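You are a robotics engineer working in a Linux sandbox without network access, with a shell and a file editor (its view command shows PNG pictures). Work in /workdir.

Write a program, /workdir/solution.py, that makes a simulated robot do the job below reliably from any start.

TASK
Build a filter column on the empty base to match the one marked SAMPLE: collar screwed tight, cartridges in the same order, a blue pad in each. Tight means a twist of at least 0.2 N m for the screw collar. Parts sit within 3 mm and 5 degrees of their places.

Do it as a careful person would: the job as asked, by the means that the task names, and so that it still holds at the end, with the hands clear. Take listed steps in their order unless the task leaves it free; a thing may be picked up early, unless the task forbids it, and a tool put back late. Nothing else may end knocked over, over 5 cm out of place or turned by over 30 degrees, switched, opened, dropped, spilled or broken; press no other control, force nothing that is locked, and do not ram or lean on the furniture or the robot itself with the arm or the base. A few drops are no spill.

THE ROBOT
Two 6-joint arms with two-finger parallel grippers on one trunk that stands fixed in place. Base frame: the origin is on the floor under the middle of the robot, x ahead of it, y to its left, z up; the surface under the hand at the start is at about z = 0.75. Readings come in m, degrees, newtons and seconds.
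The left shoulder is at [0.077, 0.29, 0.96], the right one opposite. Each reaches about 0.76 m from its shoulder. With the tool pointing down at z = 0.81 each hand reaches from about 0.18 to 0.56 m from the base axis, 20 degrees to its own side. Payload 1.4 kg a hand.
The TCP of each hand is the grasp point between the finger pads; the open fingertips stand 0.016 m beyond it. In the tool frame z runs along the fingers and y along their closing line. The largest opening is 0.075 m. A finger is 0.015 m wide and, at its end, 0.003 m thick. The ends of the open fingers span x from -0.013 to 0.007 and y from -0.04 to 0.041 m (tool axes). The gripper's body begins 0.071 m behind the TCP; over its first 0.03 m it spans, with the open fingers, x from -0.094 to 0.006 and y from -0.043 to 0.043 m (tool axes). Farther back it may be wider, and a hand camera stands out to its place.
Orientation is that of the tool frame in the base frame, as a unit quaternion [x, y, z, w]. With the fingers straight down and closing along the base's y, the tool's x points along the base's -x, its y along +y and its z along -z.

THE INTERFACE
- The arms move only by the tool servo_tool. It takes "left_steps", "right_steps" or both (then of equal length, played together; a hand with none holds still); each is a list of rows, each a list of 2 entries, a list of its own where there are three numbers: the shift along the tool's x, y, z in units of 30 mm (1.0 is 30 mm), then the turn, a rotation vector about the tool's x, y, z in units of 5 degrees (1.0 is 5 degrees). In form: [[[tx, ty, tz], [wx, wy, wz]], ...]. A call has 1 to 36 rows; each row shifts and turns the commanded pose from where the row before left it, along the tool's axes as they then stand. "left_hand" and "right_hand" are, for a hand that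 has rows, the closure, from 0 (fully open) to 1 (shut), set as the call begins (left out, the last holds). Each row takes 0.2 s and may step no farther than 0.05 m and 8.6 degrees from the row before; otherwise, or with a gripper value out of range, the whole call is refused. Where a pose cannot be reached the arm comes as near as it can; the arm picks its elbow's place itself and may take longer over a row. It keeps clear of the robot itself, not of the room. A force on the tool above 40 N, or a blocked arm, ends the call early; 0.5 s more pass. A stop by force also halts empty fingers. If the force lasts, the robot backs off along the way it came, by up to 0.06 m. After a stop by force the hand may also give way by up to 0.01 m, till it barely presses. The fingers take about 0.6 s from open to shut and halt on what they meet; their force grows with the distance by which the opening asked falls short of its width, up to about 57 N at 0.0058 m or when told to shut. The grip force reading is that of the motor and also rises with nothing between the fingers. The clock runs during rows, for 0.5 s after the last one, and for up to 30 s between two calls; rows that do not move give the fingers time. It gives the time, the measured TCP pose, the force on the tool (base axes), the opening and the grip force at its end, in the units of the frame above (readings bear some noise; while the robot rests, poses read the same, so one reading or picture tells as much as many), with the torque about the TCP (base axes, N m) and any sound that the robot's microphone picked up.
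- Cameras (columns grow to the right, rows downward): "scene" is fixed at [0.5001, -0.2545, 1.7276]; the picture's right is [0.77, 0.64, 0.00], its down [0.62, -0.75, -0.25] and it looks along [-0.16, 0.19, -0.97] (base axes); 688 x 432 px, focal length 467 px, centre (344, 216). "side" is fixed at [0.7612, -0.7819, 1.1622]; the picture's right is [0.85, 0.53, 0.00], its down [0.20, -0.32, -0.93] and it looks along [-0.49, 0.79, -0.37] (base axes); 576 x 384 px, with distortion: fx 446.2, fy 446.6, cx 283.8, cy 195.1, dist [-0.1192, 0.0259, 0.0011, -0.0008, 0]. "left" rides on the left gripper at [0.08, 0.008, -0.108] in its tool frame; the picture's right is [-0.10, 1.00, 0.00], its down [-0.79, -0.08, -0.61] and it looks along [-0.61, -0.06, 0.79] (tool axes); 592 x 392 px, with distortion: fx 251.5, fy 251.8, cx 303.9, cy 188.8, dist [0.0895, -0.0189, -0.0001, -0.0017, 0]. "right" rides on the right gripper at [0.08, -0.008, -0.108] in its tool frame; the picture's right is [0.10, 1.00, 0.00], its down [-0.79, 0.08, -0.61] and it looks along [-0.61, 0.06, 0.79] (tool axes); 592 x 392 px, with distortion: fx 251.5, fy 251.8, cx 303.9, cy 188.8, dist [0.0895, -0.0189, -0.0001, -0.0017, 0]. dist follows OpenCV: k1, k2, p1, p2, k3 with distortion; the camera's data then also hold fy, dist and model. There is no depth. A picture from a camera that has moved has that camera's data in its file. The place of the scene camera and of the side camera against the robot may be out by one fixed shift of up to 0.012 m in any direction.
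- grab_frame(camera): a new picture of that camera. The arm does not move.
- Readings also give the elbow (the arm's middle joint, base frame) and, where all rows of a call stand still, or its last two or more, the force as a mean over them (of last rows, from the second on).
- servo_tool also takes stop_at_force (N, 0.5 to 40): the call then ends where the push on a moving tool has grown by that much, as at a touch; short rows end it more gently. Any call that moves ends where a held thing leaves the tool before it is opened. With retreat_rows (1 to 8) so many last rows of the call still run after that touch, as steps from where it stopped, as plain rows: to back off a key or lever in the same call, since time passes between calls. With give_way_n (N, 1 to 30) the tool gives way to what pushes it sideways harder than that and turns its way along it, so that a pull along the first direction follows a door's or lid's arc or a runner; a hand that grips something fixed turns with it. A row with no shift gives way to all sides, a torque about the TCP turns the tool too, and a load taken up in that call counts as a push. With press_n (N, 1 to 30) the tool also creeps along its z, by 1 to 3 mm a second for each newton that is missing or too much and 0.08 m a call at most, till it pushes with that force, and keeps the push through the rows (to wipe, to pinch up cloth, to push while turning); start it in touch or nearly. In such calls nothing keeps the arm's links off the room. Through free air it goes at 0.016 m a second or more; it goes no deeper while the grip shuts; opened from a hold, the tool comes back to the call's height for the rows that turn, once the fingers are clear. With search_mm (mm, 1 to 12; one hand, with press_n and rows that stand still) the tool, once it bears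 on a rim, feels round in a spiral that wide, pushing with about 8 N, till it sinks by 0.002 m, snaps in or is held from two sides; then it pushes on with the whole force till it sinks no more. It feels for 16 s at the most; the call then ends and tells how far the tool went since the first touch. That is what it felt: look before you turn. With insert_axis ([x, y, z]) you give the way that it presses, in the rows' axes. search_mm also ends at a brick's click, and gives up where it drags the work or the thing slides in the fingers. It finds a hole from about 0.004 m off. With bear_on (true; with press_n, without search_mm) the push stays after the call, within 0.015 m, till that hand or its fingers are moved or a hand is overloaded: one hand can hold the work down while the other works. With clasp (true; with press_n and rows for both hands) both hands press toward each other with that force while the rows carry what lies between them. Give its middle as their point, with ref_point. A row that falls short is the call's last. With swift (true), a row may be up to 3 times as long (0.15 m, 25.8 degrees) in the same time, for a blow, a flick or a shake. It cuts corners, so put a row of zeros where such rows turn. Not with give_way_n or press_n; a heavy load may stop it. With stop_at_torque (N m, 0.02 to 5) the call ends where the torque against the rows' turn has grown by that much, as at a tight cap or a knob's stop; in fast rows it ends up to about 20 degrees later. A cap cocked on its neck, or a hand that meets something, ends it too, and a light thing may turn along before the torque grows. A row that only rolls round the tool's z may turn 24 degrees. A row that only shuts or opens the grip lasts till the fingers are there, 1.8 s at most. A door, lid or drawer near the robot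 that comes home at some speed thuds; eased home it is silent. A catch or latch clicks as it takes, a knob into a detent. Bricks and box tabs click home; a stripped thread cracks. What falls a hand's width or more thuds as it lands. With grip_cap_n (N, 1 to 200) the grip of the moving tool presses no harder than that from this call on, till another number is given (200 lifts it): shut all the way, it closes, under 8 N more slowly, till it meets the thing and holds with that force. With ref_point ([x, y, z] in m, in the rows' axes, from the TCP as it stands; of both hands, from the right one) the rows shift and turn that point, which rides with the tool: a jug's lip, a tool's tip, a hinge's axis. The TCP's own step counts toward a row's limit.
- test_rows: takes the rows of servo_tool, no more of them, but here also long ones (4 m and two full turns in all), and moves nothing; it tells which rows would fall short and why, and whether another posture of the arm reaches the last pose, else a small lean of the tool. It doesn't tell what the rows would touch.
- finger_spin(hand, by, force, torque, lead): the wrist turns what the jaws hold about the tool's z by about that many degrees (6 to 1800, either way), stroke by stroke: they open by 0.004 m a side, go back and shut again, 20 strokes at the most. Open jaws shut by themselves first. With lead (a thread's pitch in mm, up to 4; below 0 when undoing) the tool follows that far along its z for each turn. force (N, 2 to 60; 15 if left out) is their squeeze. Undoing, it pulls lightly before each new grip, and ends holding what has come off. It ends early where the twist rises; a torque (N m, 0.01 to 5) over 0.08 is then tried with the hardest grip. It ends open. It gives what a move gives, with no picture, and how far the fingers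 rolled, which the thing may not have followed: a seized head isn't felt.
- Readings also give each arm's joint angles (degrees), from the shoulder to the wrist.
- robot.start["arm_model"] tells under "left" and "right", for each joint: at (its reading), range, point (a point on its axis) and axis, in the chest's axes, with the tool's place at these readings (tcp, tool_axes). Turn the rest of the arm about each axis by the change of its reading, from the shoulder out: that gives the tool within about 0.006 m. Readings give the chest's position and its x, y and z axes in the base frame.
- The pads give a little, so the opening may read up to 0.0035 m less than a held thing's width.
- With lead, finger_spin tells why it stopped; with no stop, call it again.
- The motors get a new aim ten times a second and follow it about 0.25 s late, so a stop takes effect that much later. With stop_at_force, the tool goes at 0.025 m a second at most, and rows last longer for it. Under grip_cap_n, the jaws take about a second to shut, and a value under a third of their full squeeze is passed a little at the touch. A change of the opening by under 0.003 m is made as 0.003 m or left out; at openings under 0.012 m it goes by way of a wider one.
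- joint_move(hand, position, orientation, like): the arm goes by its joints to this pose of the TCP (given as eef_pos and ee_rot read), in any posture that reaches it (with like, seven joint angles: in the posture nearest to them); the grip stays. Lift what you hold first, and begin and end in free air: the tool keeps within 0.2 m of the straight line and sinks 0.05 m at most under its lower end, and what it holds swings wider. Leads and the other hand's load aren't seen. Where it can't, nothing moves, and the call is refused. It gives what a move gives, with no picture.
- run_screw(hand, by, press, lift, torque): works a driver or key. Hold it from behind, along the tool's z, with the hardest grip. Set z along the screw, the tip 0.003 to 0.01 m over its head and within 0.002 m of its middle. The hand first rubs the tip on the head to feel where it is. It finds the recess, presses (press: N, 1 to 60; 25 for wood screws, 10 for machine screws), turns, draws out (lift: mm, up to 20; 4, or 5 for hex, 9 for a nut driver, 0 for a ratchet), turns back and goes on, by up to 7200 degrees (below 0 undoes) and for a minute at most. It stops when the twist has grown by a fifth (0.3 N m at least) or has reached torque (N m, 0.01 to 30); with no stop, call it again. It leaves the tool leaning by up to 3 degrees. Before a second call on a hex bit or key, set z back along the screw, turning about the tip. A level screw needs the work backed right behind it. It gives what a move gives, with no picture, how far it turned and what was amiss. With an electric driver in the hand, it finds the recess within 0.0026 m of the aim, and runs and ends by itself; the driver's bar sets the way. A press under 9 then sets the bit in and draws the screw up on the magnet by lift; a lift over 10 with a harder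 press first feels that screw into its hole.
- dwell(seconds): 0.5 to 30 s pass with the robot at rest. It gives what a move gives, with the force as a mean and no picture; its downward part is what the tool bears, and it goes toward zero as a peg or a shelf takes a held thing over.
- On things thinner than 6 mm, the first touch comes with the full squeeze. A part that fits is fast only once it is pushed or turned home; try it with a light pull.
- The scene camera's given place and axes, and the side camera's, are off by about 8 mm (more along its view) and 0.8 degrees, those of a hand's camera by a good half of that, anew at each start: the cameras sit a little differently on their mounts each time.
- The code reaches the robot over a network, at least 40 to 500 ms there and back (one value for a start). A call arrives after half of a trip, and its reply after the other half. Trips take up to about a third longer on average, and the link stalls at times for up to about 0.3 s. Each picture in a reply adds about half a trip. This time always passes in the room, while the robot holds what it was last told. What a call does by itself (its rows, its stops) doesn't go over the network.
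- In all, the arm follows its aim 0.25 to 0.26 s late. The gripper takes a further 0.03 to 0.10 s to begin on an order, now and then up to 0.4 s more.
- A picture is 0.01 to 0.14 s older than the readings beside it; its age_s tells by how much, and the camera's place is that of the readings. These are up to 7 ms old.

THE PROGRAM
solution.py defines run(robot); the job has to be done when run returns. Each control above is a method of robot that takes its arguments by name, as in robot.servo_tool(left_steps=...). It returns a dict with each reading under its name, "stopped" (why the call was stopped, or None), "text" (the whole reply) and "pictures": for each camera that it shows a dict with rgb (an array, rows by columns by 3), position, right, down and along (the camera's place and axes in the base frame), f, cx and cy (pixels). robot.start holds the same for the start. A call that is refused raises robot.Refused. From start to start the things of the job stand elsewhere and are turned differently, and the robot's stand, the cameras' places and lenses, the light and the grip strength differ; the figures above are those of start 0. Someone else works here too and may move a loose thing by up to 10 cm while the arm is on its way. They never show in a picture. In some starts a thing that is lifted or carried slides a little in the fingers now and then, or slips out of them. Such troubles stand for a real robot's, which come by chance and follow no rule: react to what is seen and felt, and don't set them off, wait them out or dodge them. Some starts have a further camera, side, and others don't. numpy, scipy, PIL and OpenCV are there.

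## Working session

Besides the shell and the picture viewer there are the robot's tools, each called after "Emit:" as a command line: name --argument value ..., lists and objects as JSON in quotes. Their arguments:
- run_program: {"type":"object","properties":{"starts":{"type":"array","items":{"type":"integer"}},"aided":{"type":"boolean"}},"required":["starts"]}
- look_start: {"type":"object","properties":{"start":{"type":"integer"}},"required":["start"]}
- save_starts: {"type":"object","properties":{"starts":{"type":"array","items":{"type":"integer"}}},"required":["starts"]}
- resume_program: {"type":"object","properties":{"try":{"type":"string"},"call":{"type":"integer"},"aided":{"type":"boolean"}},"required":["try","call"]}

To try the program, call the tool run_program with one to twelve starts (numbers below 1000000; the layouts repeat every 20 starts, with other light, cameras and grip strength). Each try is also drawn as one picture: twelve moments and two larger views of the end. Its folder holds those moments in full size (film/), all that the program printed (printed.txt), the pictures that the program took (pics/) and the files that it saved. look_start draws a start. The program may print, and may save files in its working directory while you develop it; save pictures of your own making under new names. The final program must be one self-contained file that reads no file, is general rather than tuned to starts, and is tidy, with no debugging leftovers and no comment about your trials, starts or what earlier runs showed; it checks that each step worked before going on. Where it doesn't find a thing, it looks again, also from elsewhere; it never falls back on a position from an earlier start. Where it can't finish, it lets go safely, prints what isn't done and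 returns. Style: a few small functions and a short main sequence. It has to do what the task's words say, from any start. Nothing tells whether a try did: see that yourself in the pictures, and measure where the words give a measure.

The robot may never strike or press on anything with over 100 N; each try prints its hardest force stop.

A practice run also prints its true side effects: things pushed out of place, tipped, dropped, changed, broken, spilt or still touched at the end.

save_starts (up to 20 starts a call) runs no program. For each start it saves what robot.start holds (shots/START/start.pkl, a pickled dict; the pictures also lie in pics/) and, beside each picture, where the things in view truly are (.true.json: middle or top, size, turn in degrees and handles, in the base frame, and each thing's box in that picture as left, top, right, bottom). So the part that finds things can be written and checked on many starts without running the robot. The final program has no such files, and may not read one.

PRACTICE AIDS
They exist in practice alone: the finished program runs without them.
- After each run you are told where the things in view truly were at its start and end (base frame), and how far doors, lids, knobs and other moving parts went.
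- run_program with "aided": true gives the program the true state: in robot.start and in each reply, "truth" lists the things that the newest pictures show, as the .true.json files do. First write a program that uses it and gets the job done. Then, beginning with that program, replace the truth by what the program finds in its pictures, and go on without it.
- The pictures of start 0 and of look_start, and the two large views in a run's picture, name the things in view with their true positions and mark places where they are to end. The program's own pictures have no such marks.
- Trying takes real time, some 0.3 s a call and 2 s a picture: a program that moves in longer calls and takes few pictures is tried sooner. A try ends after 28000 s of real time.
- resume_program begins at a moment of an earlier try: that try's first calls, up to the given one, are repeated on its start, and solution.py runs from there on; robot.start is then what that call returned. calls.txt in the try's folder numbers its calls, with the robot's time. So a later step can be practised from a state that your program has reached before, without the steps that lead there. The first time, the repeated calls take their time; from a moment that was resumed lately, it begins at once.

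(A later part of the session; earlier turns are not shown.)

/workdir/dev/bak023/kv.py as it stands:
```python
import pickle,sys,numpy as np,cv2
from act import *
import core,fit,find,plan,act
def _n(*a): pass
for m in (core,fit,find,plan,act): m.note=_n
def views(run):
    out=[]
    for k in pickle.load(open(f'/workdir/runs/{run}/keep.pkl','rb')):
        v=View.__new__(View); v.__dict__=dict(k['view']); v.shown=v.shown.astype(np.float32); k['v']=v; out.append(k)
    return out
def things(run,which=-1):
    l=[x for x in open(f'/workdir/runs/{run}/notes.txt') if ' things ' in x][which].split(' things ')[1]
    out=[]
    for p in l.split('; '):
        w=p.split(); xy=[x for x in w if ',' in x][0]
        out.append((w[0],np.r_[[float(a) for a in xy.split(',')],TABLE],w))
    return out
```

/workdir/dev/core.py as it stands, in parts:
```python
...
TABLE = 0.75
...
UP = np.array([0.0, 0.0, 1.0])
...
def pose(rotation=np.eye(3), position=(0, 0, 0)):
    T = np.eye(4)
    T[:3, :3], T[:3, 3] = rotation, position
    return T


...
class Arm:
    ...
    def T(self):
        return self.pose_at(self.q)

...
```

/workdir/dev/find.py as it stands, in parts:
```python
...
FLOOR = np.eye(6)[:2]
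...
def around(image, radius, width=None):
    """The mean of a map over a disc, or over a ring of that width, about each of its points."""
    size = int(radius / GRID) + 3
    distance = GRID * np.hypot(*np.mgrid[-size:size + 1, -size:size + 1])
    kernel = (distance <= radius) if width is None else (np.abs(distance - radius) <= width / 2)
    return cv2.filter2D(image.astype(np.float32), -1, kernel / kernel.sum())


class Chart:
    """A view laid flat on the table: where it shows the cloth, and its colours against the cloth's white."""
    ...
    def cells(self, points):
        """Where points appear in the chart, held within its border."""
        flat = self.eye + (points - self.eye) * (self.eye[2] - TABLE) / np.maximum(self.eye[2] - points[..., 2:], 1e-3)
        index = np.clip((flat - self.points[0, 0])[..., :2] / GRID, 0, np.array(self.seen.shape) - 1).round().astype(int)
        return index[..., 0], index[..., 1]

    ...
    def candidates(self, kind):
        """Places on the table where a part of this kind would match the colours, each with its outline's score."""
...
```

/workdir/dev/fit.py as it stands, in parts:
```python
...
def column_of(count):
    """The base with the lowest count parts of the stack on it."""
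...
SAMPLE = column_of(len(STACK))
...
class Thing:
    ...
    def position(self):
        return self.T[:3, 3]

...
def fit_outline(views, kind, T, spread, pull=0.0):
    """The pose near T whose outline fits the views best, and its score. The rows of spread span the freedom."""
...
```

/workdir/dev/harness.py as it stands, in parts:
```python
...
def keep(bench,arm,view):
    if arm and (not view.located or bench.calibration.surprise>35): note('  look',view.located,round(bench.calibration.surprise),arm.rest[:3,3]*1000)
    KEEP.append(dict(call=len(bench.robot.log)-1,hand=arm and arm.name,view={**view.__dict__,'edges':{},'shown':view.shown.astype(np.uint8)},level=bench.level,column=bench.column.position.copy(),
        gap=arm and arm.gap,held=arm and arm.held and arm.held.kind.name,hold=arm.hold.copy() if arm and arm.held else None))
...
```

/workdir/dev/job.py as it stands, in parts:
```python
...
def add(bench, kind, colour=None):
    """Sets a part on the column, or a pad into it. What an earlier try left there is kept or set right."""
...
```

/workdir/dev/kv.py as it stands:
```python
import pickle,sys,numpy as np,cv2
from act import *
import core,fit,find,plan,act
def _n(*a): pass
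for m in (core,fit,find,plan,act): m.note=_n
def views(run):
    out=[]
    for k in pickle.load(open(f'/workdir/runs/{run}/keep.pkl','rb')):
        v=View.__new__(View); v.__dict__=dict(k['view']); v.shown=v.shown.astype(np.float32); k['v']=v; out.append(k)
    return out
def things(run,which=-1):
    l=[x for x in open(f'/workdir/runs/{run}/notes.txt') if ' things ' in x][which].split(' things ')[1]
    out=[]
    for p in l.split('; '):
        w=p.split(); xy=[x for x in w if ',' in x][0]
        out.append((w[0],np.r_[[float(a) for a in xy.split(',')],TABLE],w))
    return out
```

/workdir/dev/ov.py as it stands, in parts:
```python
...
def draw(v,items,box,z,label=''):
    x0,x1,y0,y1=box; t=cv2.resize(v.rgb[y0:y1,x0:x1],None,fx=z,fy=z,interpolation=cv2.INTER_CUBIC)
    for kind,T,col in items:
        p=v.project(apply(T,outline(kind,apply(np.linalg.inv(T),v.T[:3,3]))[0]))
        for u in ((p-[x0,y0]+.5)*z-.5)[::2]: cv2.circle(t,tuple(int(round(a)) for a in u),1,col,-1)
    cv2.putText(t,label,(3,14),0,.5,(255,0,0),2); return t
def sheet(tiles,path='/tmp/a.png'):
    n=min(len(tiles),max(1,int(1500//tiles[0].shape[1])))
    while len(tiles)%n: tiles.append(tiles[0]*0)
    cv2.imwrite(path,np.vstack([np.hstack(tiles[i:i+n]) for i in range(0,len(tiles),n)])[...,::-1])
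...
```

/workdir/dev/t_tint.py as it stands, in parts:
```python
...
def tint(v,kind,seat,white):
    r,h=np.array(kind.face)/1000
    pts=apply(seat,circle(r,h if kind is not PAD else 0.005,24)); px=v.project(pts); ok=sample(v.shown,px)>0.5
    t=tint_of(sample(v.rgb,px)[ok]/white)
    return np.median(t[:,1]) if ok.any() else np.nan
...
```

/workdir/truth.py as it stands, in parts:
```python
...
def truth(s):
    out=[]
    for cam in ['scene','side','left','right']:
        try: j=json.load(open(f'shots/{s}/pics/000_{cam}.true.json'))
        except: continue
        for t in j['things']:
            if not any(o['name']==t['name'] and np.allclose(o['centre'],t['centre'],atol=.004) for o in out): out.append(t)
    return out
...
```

```bash
cd /workdir/dev; grep track ../runs/037_start248/notes.txt | head -8 | cut -c1-100; python - <<'E'
from ov import *
tiles=[]
for run in ('037_start248','037_start246'):
    k=[k for k in views(run) if k['hand'] is None][0]; v=k['v']; c=Chart(v); print(v.T[:3,3]); items=[]
    for kind,col in ((SAMPLE,(255,0,0)),(column_of(0),(0,255,0))):
        cand=sorted(c.candidates(kind),key=lambda e:-e[0])[:3]
        print([(round(float(s),2),t.position[:2].round(3).tolist()) for s,t in cand]); items+=[(kind,t.T,col) for s,t in cand[:(1 if kind is SAMPLE else 3)]]
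    tiles.append(draw(v,items,(0,688,0,432),1.08))
sheet(tiles)
E
```

```text
[5]  track False [inf inf inf] [ 0.55 -0.18  0.75] 0 0.899714821435366
[17]  track False [inf inf inf] [ 0.56 -0.15  0.75] 0 0.9009313619282522
[17]  track True [inf inf inf] [0.53 0.2  0.75] 0 1.5641856079039114
[29]  track False [inf inf inf] [ 0.57 -0.16  0.75] 0 0.905787678533876
[29]  track True [inf inf inf] [0.54 0.19 0.75] 0 1.4871620390879525
[ 0.5582 -0.4665  1.7585]
[(0.54, [0.615, -0.432]), (0.4, [0.707, -0.325]), (0.4, [0.613, -0.454])]
[(0.88, [0.554, -0.177]), (0.7, [0.611, -0.521]), (0.68, [0.615, -0.454])]
[ 0.4358 -0.1796  2.2172]
[(1.13, [0.468, 0.277]), (0.77, [0.623, -0.277]), (0.56, [0.462, 0.245])]
[(1.16, [0.468, 0.275]), (0.77, [0.486, -0.079]), (0.75, [0.533, -0.053])]
```

View /tmp/a.png

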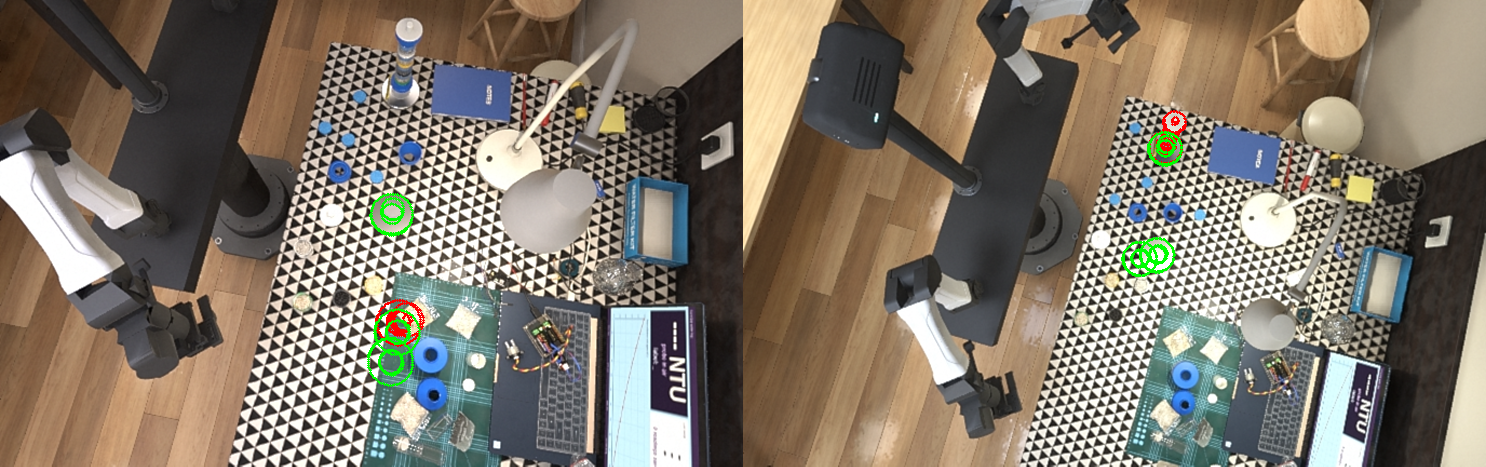

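```bash
cd /workdir/dev; cat > t_gate.py <<'E'
from kv import *
import os,glob
sys.path.append('/workdir'); os.chdir('/workdir'); from truth import truth
np.set_printoptions(precision=2,suppress=True,linewidth=200)
rows=[]; seen=set()
for run in sorted(glob.glob('runs/03[3679]*')):
    run=run[5:]; s=int(run[9:])
    if s in seen or not os.path.exists(f'runs/{run}/keep.pkl'): continue
    seen.add(s); tr=truth(s%20); k=[k for k in views(run) if k['hand'] is None][0]; v=k['v']; c=Chart(v); row=[s]
    for name,kind in (('sample column',SAMPLE),('column base',column_of(0))):
        P=[np.r_[t['centre'][:2],TABLE] for t in tr if t['name']==name][0]
        T,sc=fit_outline([v],kind,pose(position=P),FLOOR*0.02); cell=c.cells(T[:3,3]+0.01*UP)
        low,high=np.array(kind.tint).T; match=c.seen&((c.tint[...,:2]>low)&(c.tint[...,:2]<high)).all(2)&(c.tint[...,2]<0.1)
        row+=[sc,around(match&(c.pattern<0.4),0.039,0.004)[cell],around(match&(c.pattern<0.4),kind.radius+0.012,0.004)[cell],around(c.cloth,0.03)[cell],around(c.cloth,kind.radius+0.025,0.02)[cell]]
    rows.append(row)
R=np.array(rows); print(R.min(0)); print(R.max(0)); print(R[np.argsort(R[:,2])[:5]]); print(R[np.argsort(R[:,7])[:3]])
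E
python t_gate.py
```

```text
[200.     1.13   0.23  -0.    -0.     0.72   0.76   0.78   0.     0.     0.72]
[259.     1.74   0.73   0.15   0.     0.91   1.78   1.     0.21   0.     0.99]
[[248.     1.37   0.23   0.03   0.     0.86   0.91   0.98   0.     0.     0.97]
 [226.     1.56   0.4    0.08   0.     0.86   1.36   0.95   0.     0.     0.92]
 [240.     1.59   0.43   0.01   0.     0.91   1.13   1.     0.02   0.     0.97]
 [254.     1.55   0.43   0.07   0.     0.77   1.63   0.94   0.01   0.     0.99]
 [255.     1.4    0.46   0.01   0.     0.88   1.36   0.97   0.01   0.     0.98]]
[[209.     1.49   0.55   0.06  -0.     0.87   1.31   0.78   0.01   0.     0.97]
 [210.     1.6    0.54   0.05   0.     0.8    1.35   0.83   0.     0.     0.98]
 [258.     1.15   0.65   0.01   0.     0.88   1.7    0.83   0.01   0.     0.95]]
```

```bash
cd /workdir/dev && ls && cat find.py
```

```text
act.py
an1.py
an10.py
an11.py
an12.py
an2.py
an3.py
an4.py
an5.py
an6.py
an7.py
an8.py
an9.py
bak023
bak029
bak035
cap.py
cloth0.py
cloth1.py
core.py
crops.py
e1.py
e10.py
e11.py
e12.py
e13.py
e14.py
e15.py
e2.py
e3.py
e4.py
e6.py
e7.py
e8.py
e9.py
ed.py
final.sh
final_v1.py
find.py
fit.py
harness.py
head.txt
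inject.py
inject2.py
job.py
joints.py
kv.py
lib0.py
meas.py
mk.sh
mont.py
names.py
old
ov.py
plan.py
plot.py
q.py
replay.py
res.py
ringmap.py
rp.py
t1.py
t39.py
t_247.py
t_250.py
t_257.py
t_askew.py
t_band.py
t_block.py
t_col.py
t_col2.py
t_core.py
t_core2.py
t_core3.py
t_crop.py
t_det.py
t_dims.py
t_eff.py
t_find.py
t_fit.py
t_gate.py
t_grip.py
t_h.py
t_hold.py
t_lag.py
t_lag2.py
t_mount.py
t_pad.py
t_pad2.py
t_plan.py
t_plan2.py
t_pulse.py
t_reach.py
t_rect.py
t_rim.py
t_ring.py
t_scene.py
t_sits.py
t_sits2.py
t_tint.py
t_tint2.py
t_turn.py
t_turn2.py
vis0.py
x0.py
x1.py
from fit import *

# ---------------------------------------------------------------- finding things

GRID = 0.002
FLOOR = np.eye(6)[:2]


def tint_of(colours):
    """Brightness, blueness and greenness of colours that are given as shares of white."""
    r, g, b = np.moveaxis(colours, -1, 0)
    return np.stack([(r + g + b) / 3, (b - r) / (r + g + b + 0.2), (2 * g - r - b) / (r + g + b + 0.2)], -1)


def colour_name(tint, dark):
    bright, blue, green = tint
    return "yellow" if blue < -0.09 else "green" if green > 0.055 else "black" if bright < dark else "white"


def around(image, radius, width=None):
    """The mean of a map over a disc, or over a ring of that width, about each of its points."""
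    size = int(radius / GRID) + 3
    distance = GRID * np.hypot(*np.mgrid[-size:size + 1, -size:size + 1])
    kernel = (distance <= radius) if width is None else (np.abs(distance - radius) <= width / 2)
    return cv2.filter2D(image.astype(np.float32), -1, kernel / kernel.sum())


class Chart:
    """A view laid flat on the table: where it shows the cloth, and its colours against the cloth's white."""

    def __init__(self, view):
        self.view, self.eye = view, view.T[:3, 3]
        self.points, colours, self.seen = from_above(view, min(1.0, 2.6 * (self.eye[2] - TABLE)), GRID)
        self.seen &= sample(view.shown, view.project(self.points)) > 0.9
        marks = np.zeros(self.seen.shape)
        marks[self.cells(on_table(view.T, view.corners))] = 1
        self.cloth = around(marks, 0.018) > 1e-4
        colours = cv2.GaussianBlur(colours, (0, 0), 1.0)
        grey = colours.mean(2)
        mean = around(grey, 0.009)
        spread = np.sqrt(np.maximum(around(grey * grey, 0.009) - mean ** 2, 0))
        near = around(marks, 0.012) > 1e-4
        self.white = self.spread_out(colours, near & (grey > mean + 0.8 * spread))
        self.pattern = spread / (self.spread_out(spread[..., None], near)[..., 0] + 1)
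        self.tint = tint_of(colours / (self.white + 1))

    @staticmethod
    def spread_out(values, known):
        weighted = np.dstack([values * known[..., None], known]).astype(np.float32)
        weighted = cv2.blur(cv2.blur(weighted, (35, 35)), (35, 35)) + 0.01 * weighted.mean((0, 1)) + 1e-9
        return weighted[..., :-1] / weighted[..., -1:]

    def cells(self, points):
        """Where points appear in the chart, held within its border."""
        flat = self.eye + (points - self.eye) * (self.eye[2] - TABLE) / np.maximum(self.eye[2] - points[..., 2:], 1e-3)
        index = np.clip((flat - self.points[0, 0])[..., :2] / GRID, 0, np.array(self.seen.shape) - 1).round().astype(int)
        return index[..., 0], index[..., 1]

    def blot(self, thing):
        """Leaves out what a thing covers."""
        for corners in thing.hulls() if thing.found else []:
            hull = cv2.convexHull(np.stack(self.cells(corners)[::-1], -1).astype(np.int32))
            self.seen = self.seen & (cv2.fillConvexPoly(np.ones(self.seen.shape, np.uint8), hull, 0) > 0)

    def bare(self, thing):
        """Whether plain cloth shows where the thing should be."""
        cells = self.cells(thing.position + circle(0.004, min(thing.kind.height, 0.026), 4))
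        within = all(0 < index.min() and index.max() < size - 1 for index, size in zip(cells, self.seen.shape))
        return within and self.seen[cells].all() and self.cloth[cells].all() and self.pattern[cells].min() > 0.75

    def candidates(self, kind):
        """Places on the table where a part of this kind would match the colours, each with its outline's score."""
        radius, height = np.array(kind.face) / 1000
        if self.eye[2] < TABLE + height + 0.04:
            return []
        scale = (self.eye[2] - TABLE) / (self.eye[2] - TABLE - height)
        low, high = np.array(kind.tint).T
        match = self.seen & ((self.tint[..., :2] > low) & (self.tint[..., :2] < high)).all(2)
        match &= (kind.blue | (self.pattern < 0.4)) & (self.tint[..., 2] < 0.1)
        good = around(match, radius * scale, 0.004) > (0.35 if kind.name == "column" else 0.75)
        good &= around(match, (kind.radius + 0.012) * scale, 0.004) < 0.3
        places = self.eye + (self.points[good] - self.eye) / scale - height * UP
        places = places[places[:, 0] < 0.78]
        places = places[around(self.cloth, kind.radius + 0.025, 0.02)[self.cells(places)] > 0.3]
        found = []
        tiles = (places[:, :2] // 0.05) @ [1, 1000]
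        for tile in np.unique(tiles):
            here = places[tiles == tile]
            changes = np.c_[here - here.mean(0), np.zeros((len(here), 3))]
            scores = outline_scores(self.view, kind, pose(position=here.mean(0)), changes, 0.8 if self.eye[2] > 1.4 else 1.6)
            found.append((scores.max(), Thing(kind, here[scores.argmax()])))
        return found

    def detect(self, kinds, least=0.5):
        found = []
        for score, thing in sorted(sum(map(self.candidates, kinds), []), key=lambda entry: -entry[0]):
            alone = all(apart(thing.position, other.position) > 0.9 * (thing.kind.radius + other.kind.radius) for other in found)
            if score > least and alone:
                thing.score, thing.seen_from = score, np.linalg.norm(thing.position - self.eye)
                found.append(thing)
        return found

    def band(self, position):
        """The tint of the band of the cartridge there, or None if the view does not show it well."""
        toward = self.eye - position
        out = circle(1, 0, 72)
        facing = 0.021 * out[out @ toward > 0.35 * np.hypot(*toward[:2])]
        pixels = self.view.project(position + np.vstack([facing + z * UP for z in (0.0095, 0.011, 0.0125)]))
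        if np.linalg.norm(toward) > 0.34 or toward[2] > 2.2 * np.hypot(*toward[:2]) or sample(self.view.shown, pixels).mean() < 0.9:
            return None
        bright, blue, green = tint_of(sample(self.view.rgb, pixels) / self.white[self.cells(np.r_[position[:2], TABLE])]).T
        return np.array([np.percentile(bright, 25), np.median(blue), np.percentile(green, 70)])

    def colour(self, cartridge):
        """The colour of a loose cartridge. Its filling tells black from white better than the lettered band does."""
        band = self.band(cartridge.position)
        if band is not None:
            band[0] = (band[0] + np.median(self.tint[self.cells(cartridge.position + circle(0.006, 0.026))][:, 0])) / 2
            note('   band', cartridge.position, band, colour_name(band, 0.44))  # dbg
            return colour_name(band, 0.44)
        return None
```

```bash
cd /workdir/dev && cat fit.py && cat t_scene.py && cat t_gate.py
```

```text
from core import *

# ---------------------------------------------------------------- the round parts

class Kind:
    """The shape and colour of a round part. Lengths are in mm from the middle of its underside.

    solids: the cylinders (radius, top) that cover it.
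    rings: its circular edges (radius, height, the side that shows: 1 near, -1 far, 0 both).
    walls: its straight flanks (radius, height, radius, height).
    face, tint: a circle (radius, height) on it, and the least and most brightness and blueness there.
    grip: width, height of the fingertips, length of finger that overlaps, squeeze (N).
    foot: the radius of its underside, and how deep that enters the part below.
    least: the score from which its outline counts as seen by a hand's camera.
    """

    def __init__(self, name, solids, rings, walls, face, tint, grip=None, foot=(0, 0), least=0.8):
        self.name, self.rings, self.walls, self.face, self.tint, self.least = name, rings, walls, face, tint, least
        self.blue = tint[1][0] > 0
        self.solids, (self.foot, self.sink) = np.array(solids) / 1000, np.array(foot) / 1000
        self.radius, self.height = self.solids.max(0)
        if grip:
            self.width, self.tips, self.overlap = np.array(grip[:3]) / 1000
            self.squeeze = grip[3]


BLUE, WHITE = ((0.2, 0.9), (0.2, 0.7)), ((0.75, 2.0), (-0.07, 0.09))
COLLAR = Kind("collar", [(29, 14), (21, 22)],
              [(20.7, 21.7, 0), (18.3, 21.4, -1), (28.6, 13.8, 0), (29, 1, 1), (11.5, 14, 1), (11.5, 11, -1), (21, 14, 1), (18.2, 14, -1)],
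              [(29, 1, 29, 13)], (25, 14), BLUE, (58, 3, 6, 50), (29, 6), 1.35)
CARTRIDGE = Kind("cartridge", [(21, 44)],
                 [(20.7, 43.6, 0), (18.8, 43.6, 0), (21, 13.7, 1), (20.7, 8, 1), (17.8, 0.3, 1), (16.8, 26, -1)],
                 [(21, 9, 21, 43), (21, 8.5, 21, 13.5), (17.8, 1, 17.8, 5)], (5, 26), ((0.0, 1.2), (-0.16, 0.07)), (42, 16, 12, 40), (17.8, 8))
PAD = Kind("pad", [(17.5, 8)], [(17.5, 8, 0), (17.5, 0, 1)], [(17.5, 1, 17.5, 7)], (10, 8), ((0.45, 1.2), (0.1, 0.42)), (35, 3, 3, 4), (17.5, 18), 1.4)
HOPPER = Kind("hopper", [(29, 38)], [(28.8, 37.7, 0), (27, 37.7, 0), (17.8, 0.3, 1)],
              [(29, 26, 29, 37), (20.7, 9, 28.5, 23.5)], (23, 36), ((0.1, 0.9), (0.2, 0.7)), (58, 21, 9, 25), (17.8, 8), 1.8)
COVER = Kind("cover", [(29, 9), (8, 24)], [(28.8, 8.5, -1), (29, 6, 1), (7.3, 23.8, 0), (7.5, 9, 1)],
             [(7.5, 10, 7.5, 23)], (17, 9), WHITE, (15, 12, 6, 30), (26.5, 6), 0.95)
STACK = [(COLLAR, 46), (CARTRIDGE, 60), (CARTRIDGE, 96), (CARTRIDGE, 132), (CARTRIDGE, 168), (HOPPER, 204), (COVER, 236)]


def column_of(count):
    """The base with the lowest count parts of the stack on it."""
    solids, rings, walls = [(52, 10), (26, 56)], [(50.7, 10, 0), (51.8, 8.5, 1), (52, 1.5, 1), (25.3, 10, 0)], [(25.4, 12, 25.4, 46)]
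    if not count:
        rings += [(26, 49, 1), (26, 53, 1), (25, 56.3, -1)]
    for level, (kind, z) in enumerate(STACK[:count], 1):
        solids += [(1000 * radius, 1000 * top + z) for radius, top in kind.solids]
        rings += [(r, h + z, side if level == count else 1) for r, h, side in kind.rings if level == count or r > 20]
        walls += [(r0, z0 + z, r1, z1 + z) for r0, z0, r1, z1 in kind.walls]
    return Kind("column", solids, rings, walls, (39, 10), ((0.3, 1.6), (-0.08, 0.12)))


SAMPLE = column_of(len(STACK))
SAMPLE.solids[0] = 0.056, 0.045


class Thing:
    def __init__(self, kind, position):
        self.kind, self.T = kind, pose(position=position)
        self.colour, self.score, self.seen_from, self.doubts = None, 0, np.inf, 0

    @property
    def found(self):
        return np.isfinite(self.position).all()

    @property
    def position(self):
        return self.T[:3, 3]

    def hulls(self, margin=0.003):
        """Sets of points whose hulls together cover the thing."""
        return [apply(self.T, np.vstack([circle(radius + margin, z) for z in (max(top - 0.05, 0), top)])) for radius, top in self.kind.solids]


def circle(radius, height, count=12):
    angle = np.arange(count) * 2 * np.pi / count
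    return np.c_[radius * np.cos(angle), radius * np.sin(angle), np.full(count, height)]


def outline(kind, eye):
    """Points on the outline of a part as seen from eye, and the outline's direction there, in the part's frame."""
    points, along = [], []
    for radius, height, side in kind.rings:
        openness = 1 if side > 0 else np.clip(3 * abs(eye[2] - height / 1000) / np.linalg.norm(eye), 0.25, 1)
        out = circle(1, 0, int(3 * radius * openness))
        out = out[side * (out @ eye - radius / 1000) >= 0]
        points.append((out * radius + height * UP) / 1000)
        along.append(np.cross(UP, out))
    for r0, z0, r1, z1 in kind.walls:
        spread = np.arccos(np.clip((r0 + (1000 * eye[2] - z0) * (r1 - r0) / (z1 - z0)) / (1000 * np.hypot(*eye[:2])), -1, 1))
        count = int((z1 - z0) / 2 * min(3 * np.hypot(*eye[:2]) / np.linalg.norm(eye), 1) + 1) * (0 < spread < np.pi)
        for angle in np.arctan2(eye[1], eye[0]) + np.array([-spread, spread]):
            out = np.array([np.cos(angle), np.sin(angle), 0])
            ends = (out * r0 + z0 * UP) / 1000, (out * r1 + z1 * UP) / 1000
            points.append(np.linspace(*ends, count))
            along.append(np.tile(ends[1] - ends[0], (count, 1)))
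    along = np.vstack(along)
    return np.vstack(points), along / np.linalg.norm(along, axis=1, keepdims=True)


def edge_field(rgb, blur):
    """How clearly an edge runs through each pixel, as a vector at twice the angle of its normal."""
    image = cv2.GaussianBlur(np.log(rgb.astype(np.float32) + 20), (0, 0), blur)
    grey = image.mean(2, keepdims=True)
    field = 0
    for channels, floor in ((grey, 0.02), (image - grey, 0.015)):
        gx, gy = (cv2.Scharr(channels, -1, *d, scale=1 / 32).reshape(channels.shape) for d in ((1, 0), (0, 1)))
        xx, yy, xy = (gx * gx).sum(2), (gy * gy).sum(2), (gx * gy).sum(2)
        field = field + np.dstack([xx - yy, 2 * xy]) / (cv2.GaussianBlur(xx + yy, (0, 0), 2.5 * blur) + (floor / blur) ** 2)[..., None]
    return field


def outline_scores(view, kind, T, changes, blur):
    """How well the picture's edges follow the part's outline, for each small change of its pose T."""
    if blur not in view.edges:
        view.edges[blur] = edge_field(view.rgb, blur)
    points, along = outline(kind, apply(np.linalg.inv(T), view.T[:3, 3]))
    points, along = points @ T[:3, :3].T, along @ T[:3, :3].T
    way = view.project(T[:3, 3] + points + 0.001 * along) - view.project(T[:3, 3] + points)
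    double = 2 * np.arctan2(way[:, 1], way[:, 0])
    moved = T[:3, 3] + changes[:, None, :3] + points @ np.swapaxes(turn(changes[:, 3:]), 1, 2)
    pixels = view.project(moved)
    field, shown = sample(view.edges[blur], pixels), sample(view.shown, pixels)
    return -(shown * (field[..., 0] * np.cos(double) + field[..., 1] * np.sin(double))).sum(1) / np.maximum(shown.sum(1), 0.5 * len(points))


def fit_outline(views, kind, T, spread, pull=0.0):
    """The pose near T whose outline fits the views best, and its score. The rows of spread span the freedom."""
    random, spread = np.random.default_rng(0), np.asarray(spread)
    best, shape = np.zeros(len(spread)), np.eye(len(spread))
    for count, blur in [(1500, 1.6), (400, 1.6)] + [(250, 0.8)] * 6:
        tries = np.vstack([best, best + random.normal(size=(count, len(best))) @ shape.T])
        score = np.mean([outline_scores(view, kind, nudged(T, best @ spread), (tries - best) @ spread, blur) for view in views], 0)
        order = np.argsort(pull * (tries ** 2).sum(1) - score)[:12]
        best, value = tries[order[0]], score[order[0]]
        near = tries[order] - best
        shape = np.linalg.cholesky(near.T @ near / 12 + 0.04 * shape @ shape.T)
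    return nudged(T, best @ spread), value
from kv import *
import os,glob
sys.path.append('/workdir'); os.chdir('/workdir'); from truth import truth
rows=[]; seen=set(); hits={}; false={}
for run in sorted(glob.glob('runs/03[3679]*')):
    run=run[5:]; s=int(run[9:])
    if s in seen or not os.path.exists(f'runs/{run}/keep.pkl'): continue
    seen.add(s); tr=truth(s%20); k=[k for k in views(run) if k['hand'] is None][0]; v=k['v']; c=Chart(v)
    at=lambda n:[np.r_[t['centre'][:2],TABLE] for t in tr if t['name'].endswith(n)]
    S,B=at('sample column')[0],at('column base')[0]
    cand=c.candidates(SAMPLE); t=max([x for x,o in cand if apart(o.position,S)<0.05],default=0); f=max([x for x,o in cand if apart(o.position,S)>0.06],default=0)
    best=max(cand,key=lambda e:e[0])[1]; c.blot(best); shift=best.position-S
    cand=c.candidates(column_of(0)); t2=max([x for x,o in cand if apart(o.position,B)<0.05],default=0); f2=max([x for x,o in cand if apart(o.position,B)>0.06],default=0)
    rows.append((s,t,f,t2,f2)); c.blot(max(cand,key=lambda e:e[0])[1])
    found=c.detect(LOOSE,0.6)
    for kind in LOOSE:
        for p in at(kind.name): hits.setdefault(kind.name,[]).append(any(o.kind is kind and apart(o.position,p+shift)<0.02 for o in found))
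        false[kind.name]=false.get(kind.name,0)+sum(o.kind is kind and all(apart(o.position,p+shift)>0.02 for p in at(kind.name)) for o in found)
R=np.array(rows); np.set_printoptions(precision=2,suppress=True)
print(len(R),'sample true min %.2f false max %.2f; base true min %.2f false max %.2f'%(R[:,1].min(),R[:,2].max(),R[:,3].min(),R[:,4].max()))
print(R[np.argsort(R[:,1]-R[:,2])[:3]]); print(R[np.argsort(R[:,3]-R[:,4])[:4]])
print({k:(sum(v),len(v),false[k]) for k,v in hits.items()})
from kv import *
import os,glob
sys.path.append('/workdir'); os.chdir('/workdir'); from truth import truth
np.set_printoptions(precision=2,suppress=True,linewidth=200)
rows=[]; seen=set()
for run in sorted(glob.glob('runs/03[3679]*')):
    run=run[5:]; s=int(run[9:])
    if s in seen or not os.path.exists(f'runs/{run}/keep.pkl'): continue
    seen.add(s); tr=truth(s%20); k=[k for k in views(run) if k['hand'] is None][0]; v=k['v']; c=Chart(v); row=[s]
    for name,kind in (('sample column',SAMPLE),('column base',column_of(0))):
        P=[np.r_[t['centre'][:2],TABLE] for t in tr if t['name']==name][0]
        T,sc=fit_outline([v],kind,pose(position=P),FLOOR*0.02); cell=c.cells(T[:3,3]+0.01*UP)
        low,high=np.array(kind.tint).T; match=c.seen&((c.tint[...,:2]>low)&(c.tint[...,:2]<high)).all(2)&(c.tint[...,2]<0.1)
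        row+=[sc,around(match&(c.pattern<0.4),0.039,0.004)[cell],around(match&(c.pattern<0.4),kind.radius+0.012,0.004)[cell],around(c.cloth,0.03)[cell],around(c.cloth,kind.radius+0.025,0.02)[cell]]
    rows.append(row)
R=np.array(rows); print(R.min(0)); print(R.max(0)); print(R[np.argsort(R[:,2])[:5]]); print(R[np.argsort(R[:,7])[:3]])
```

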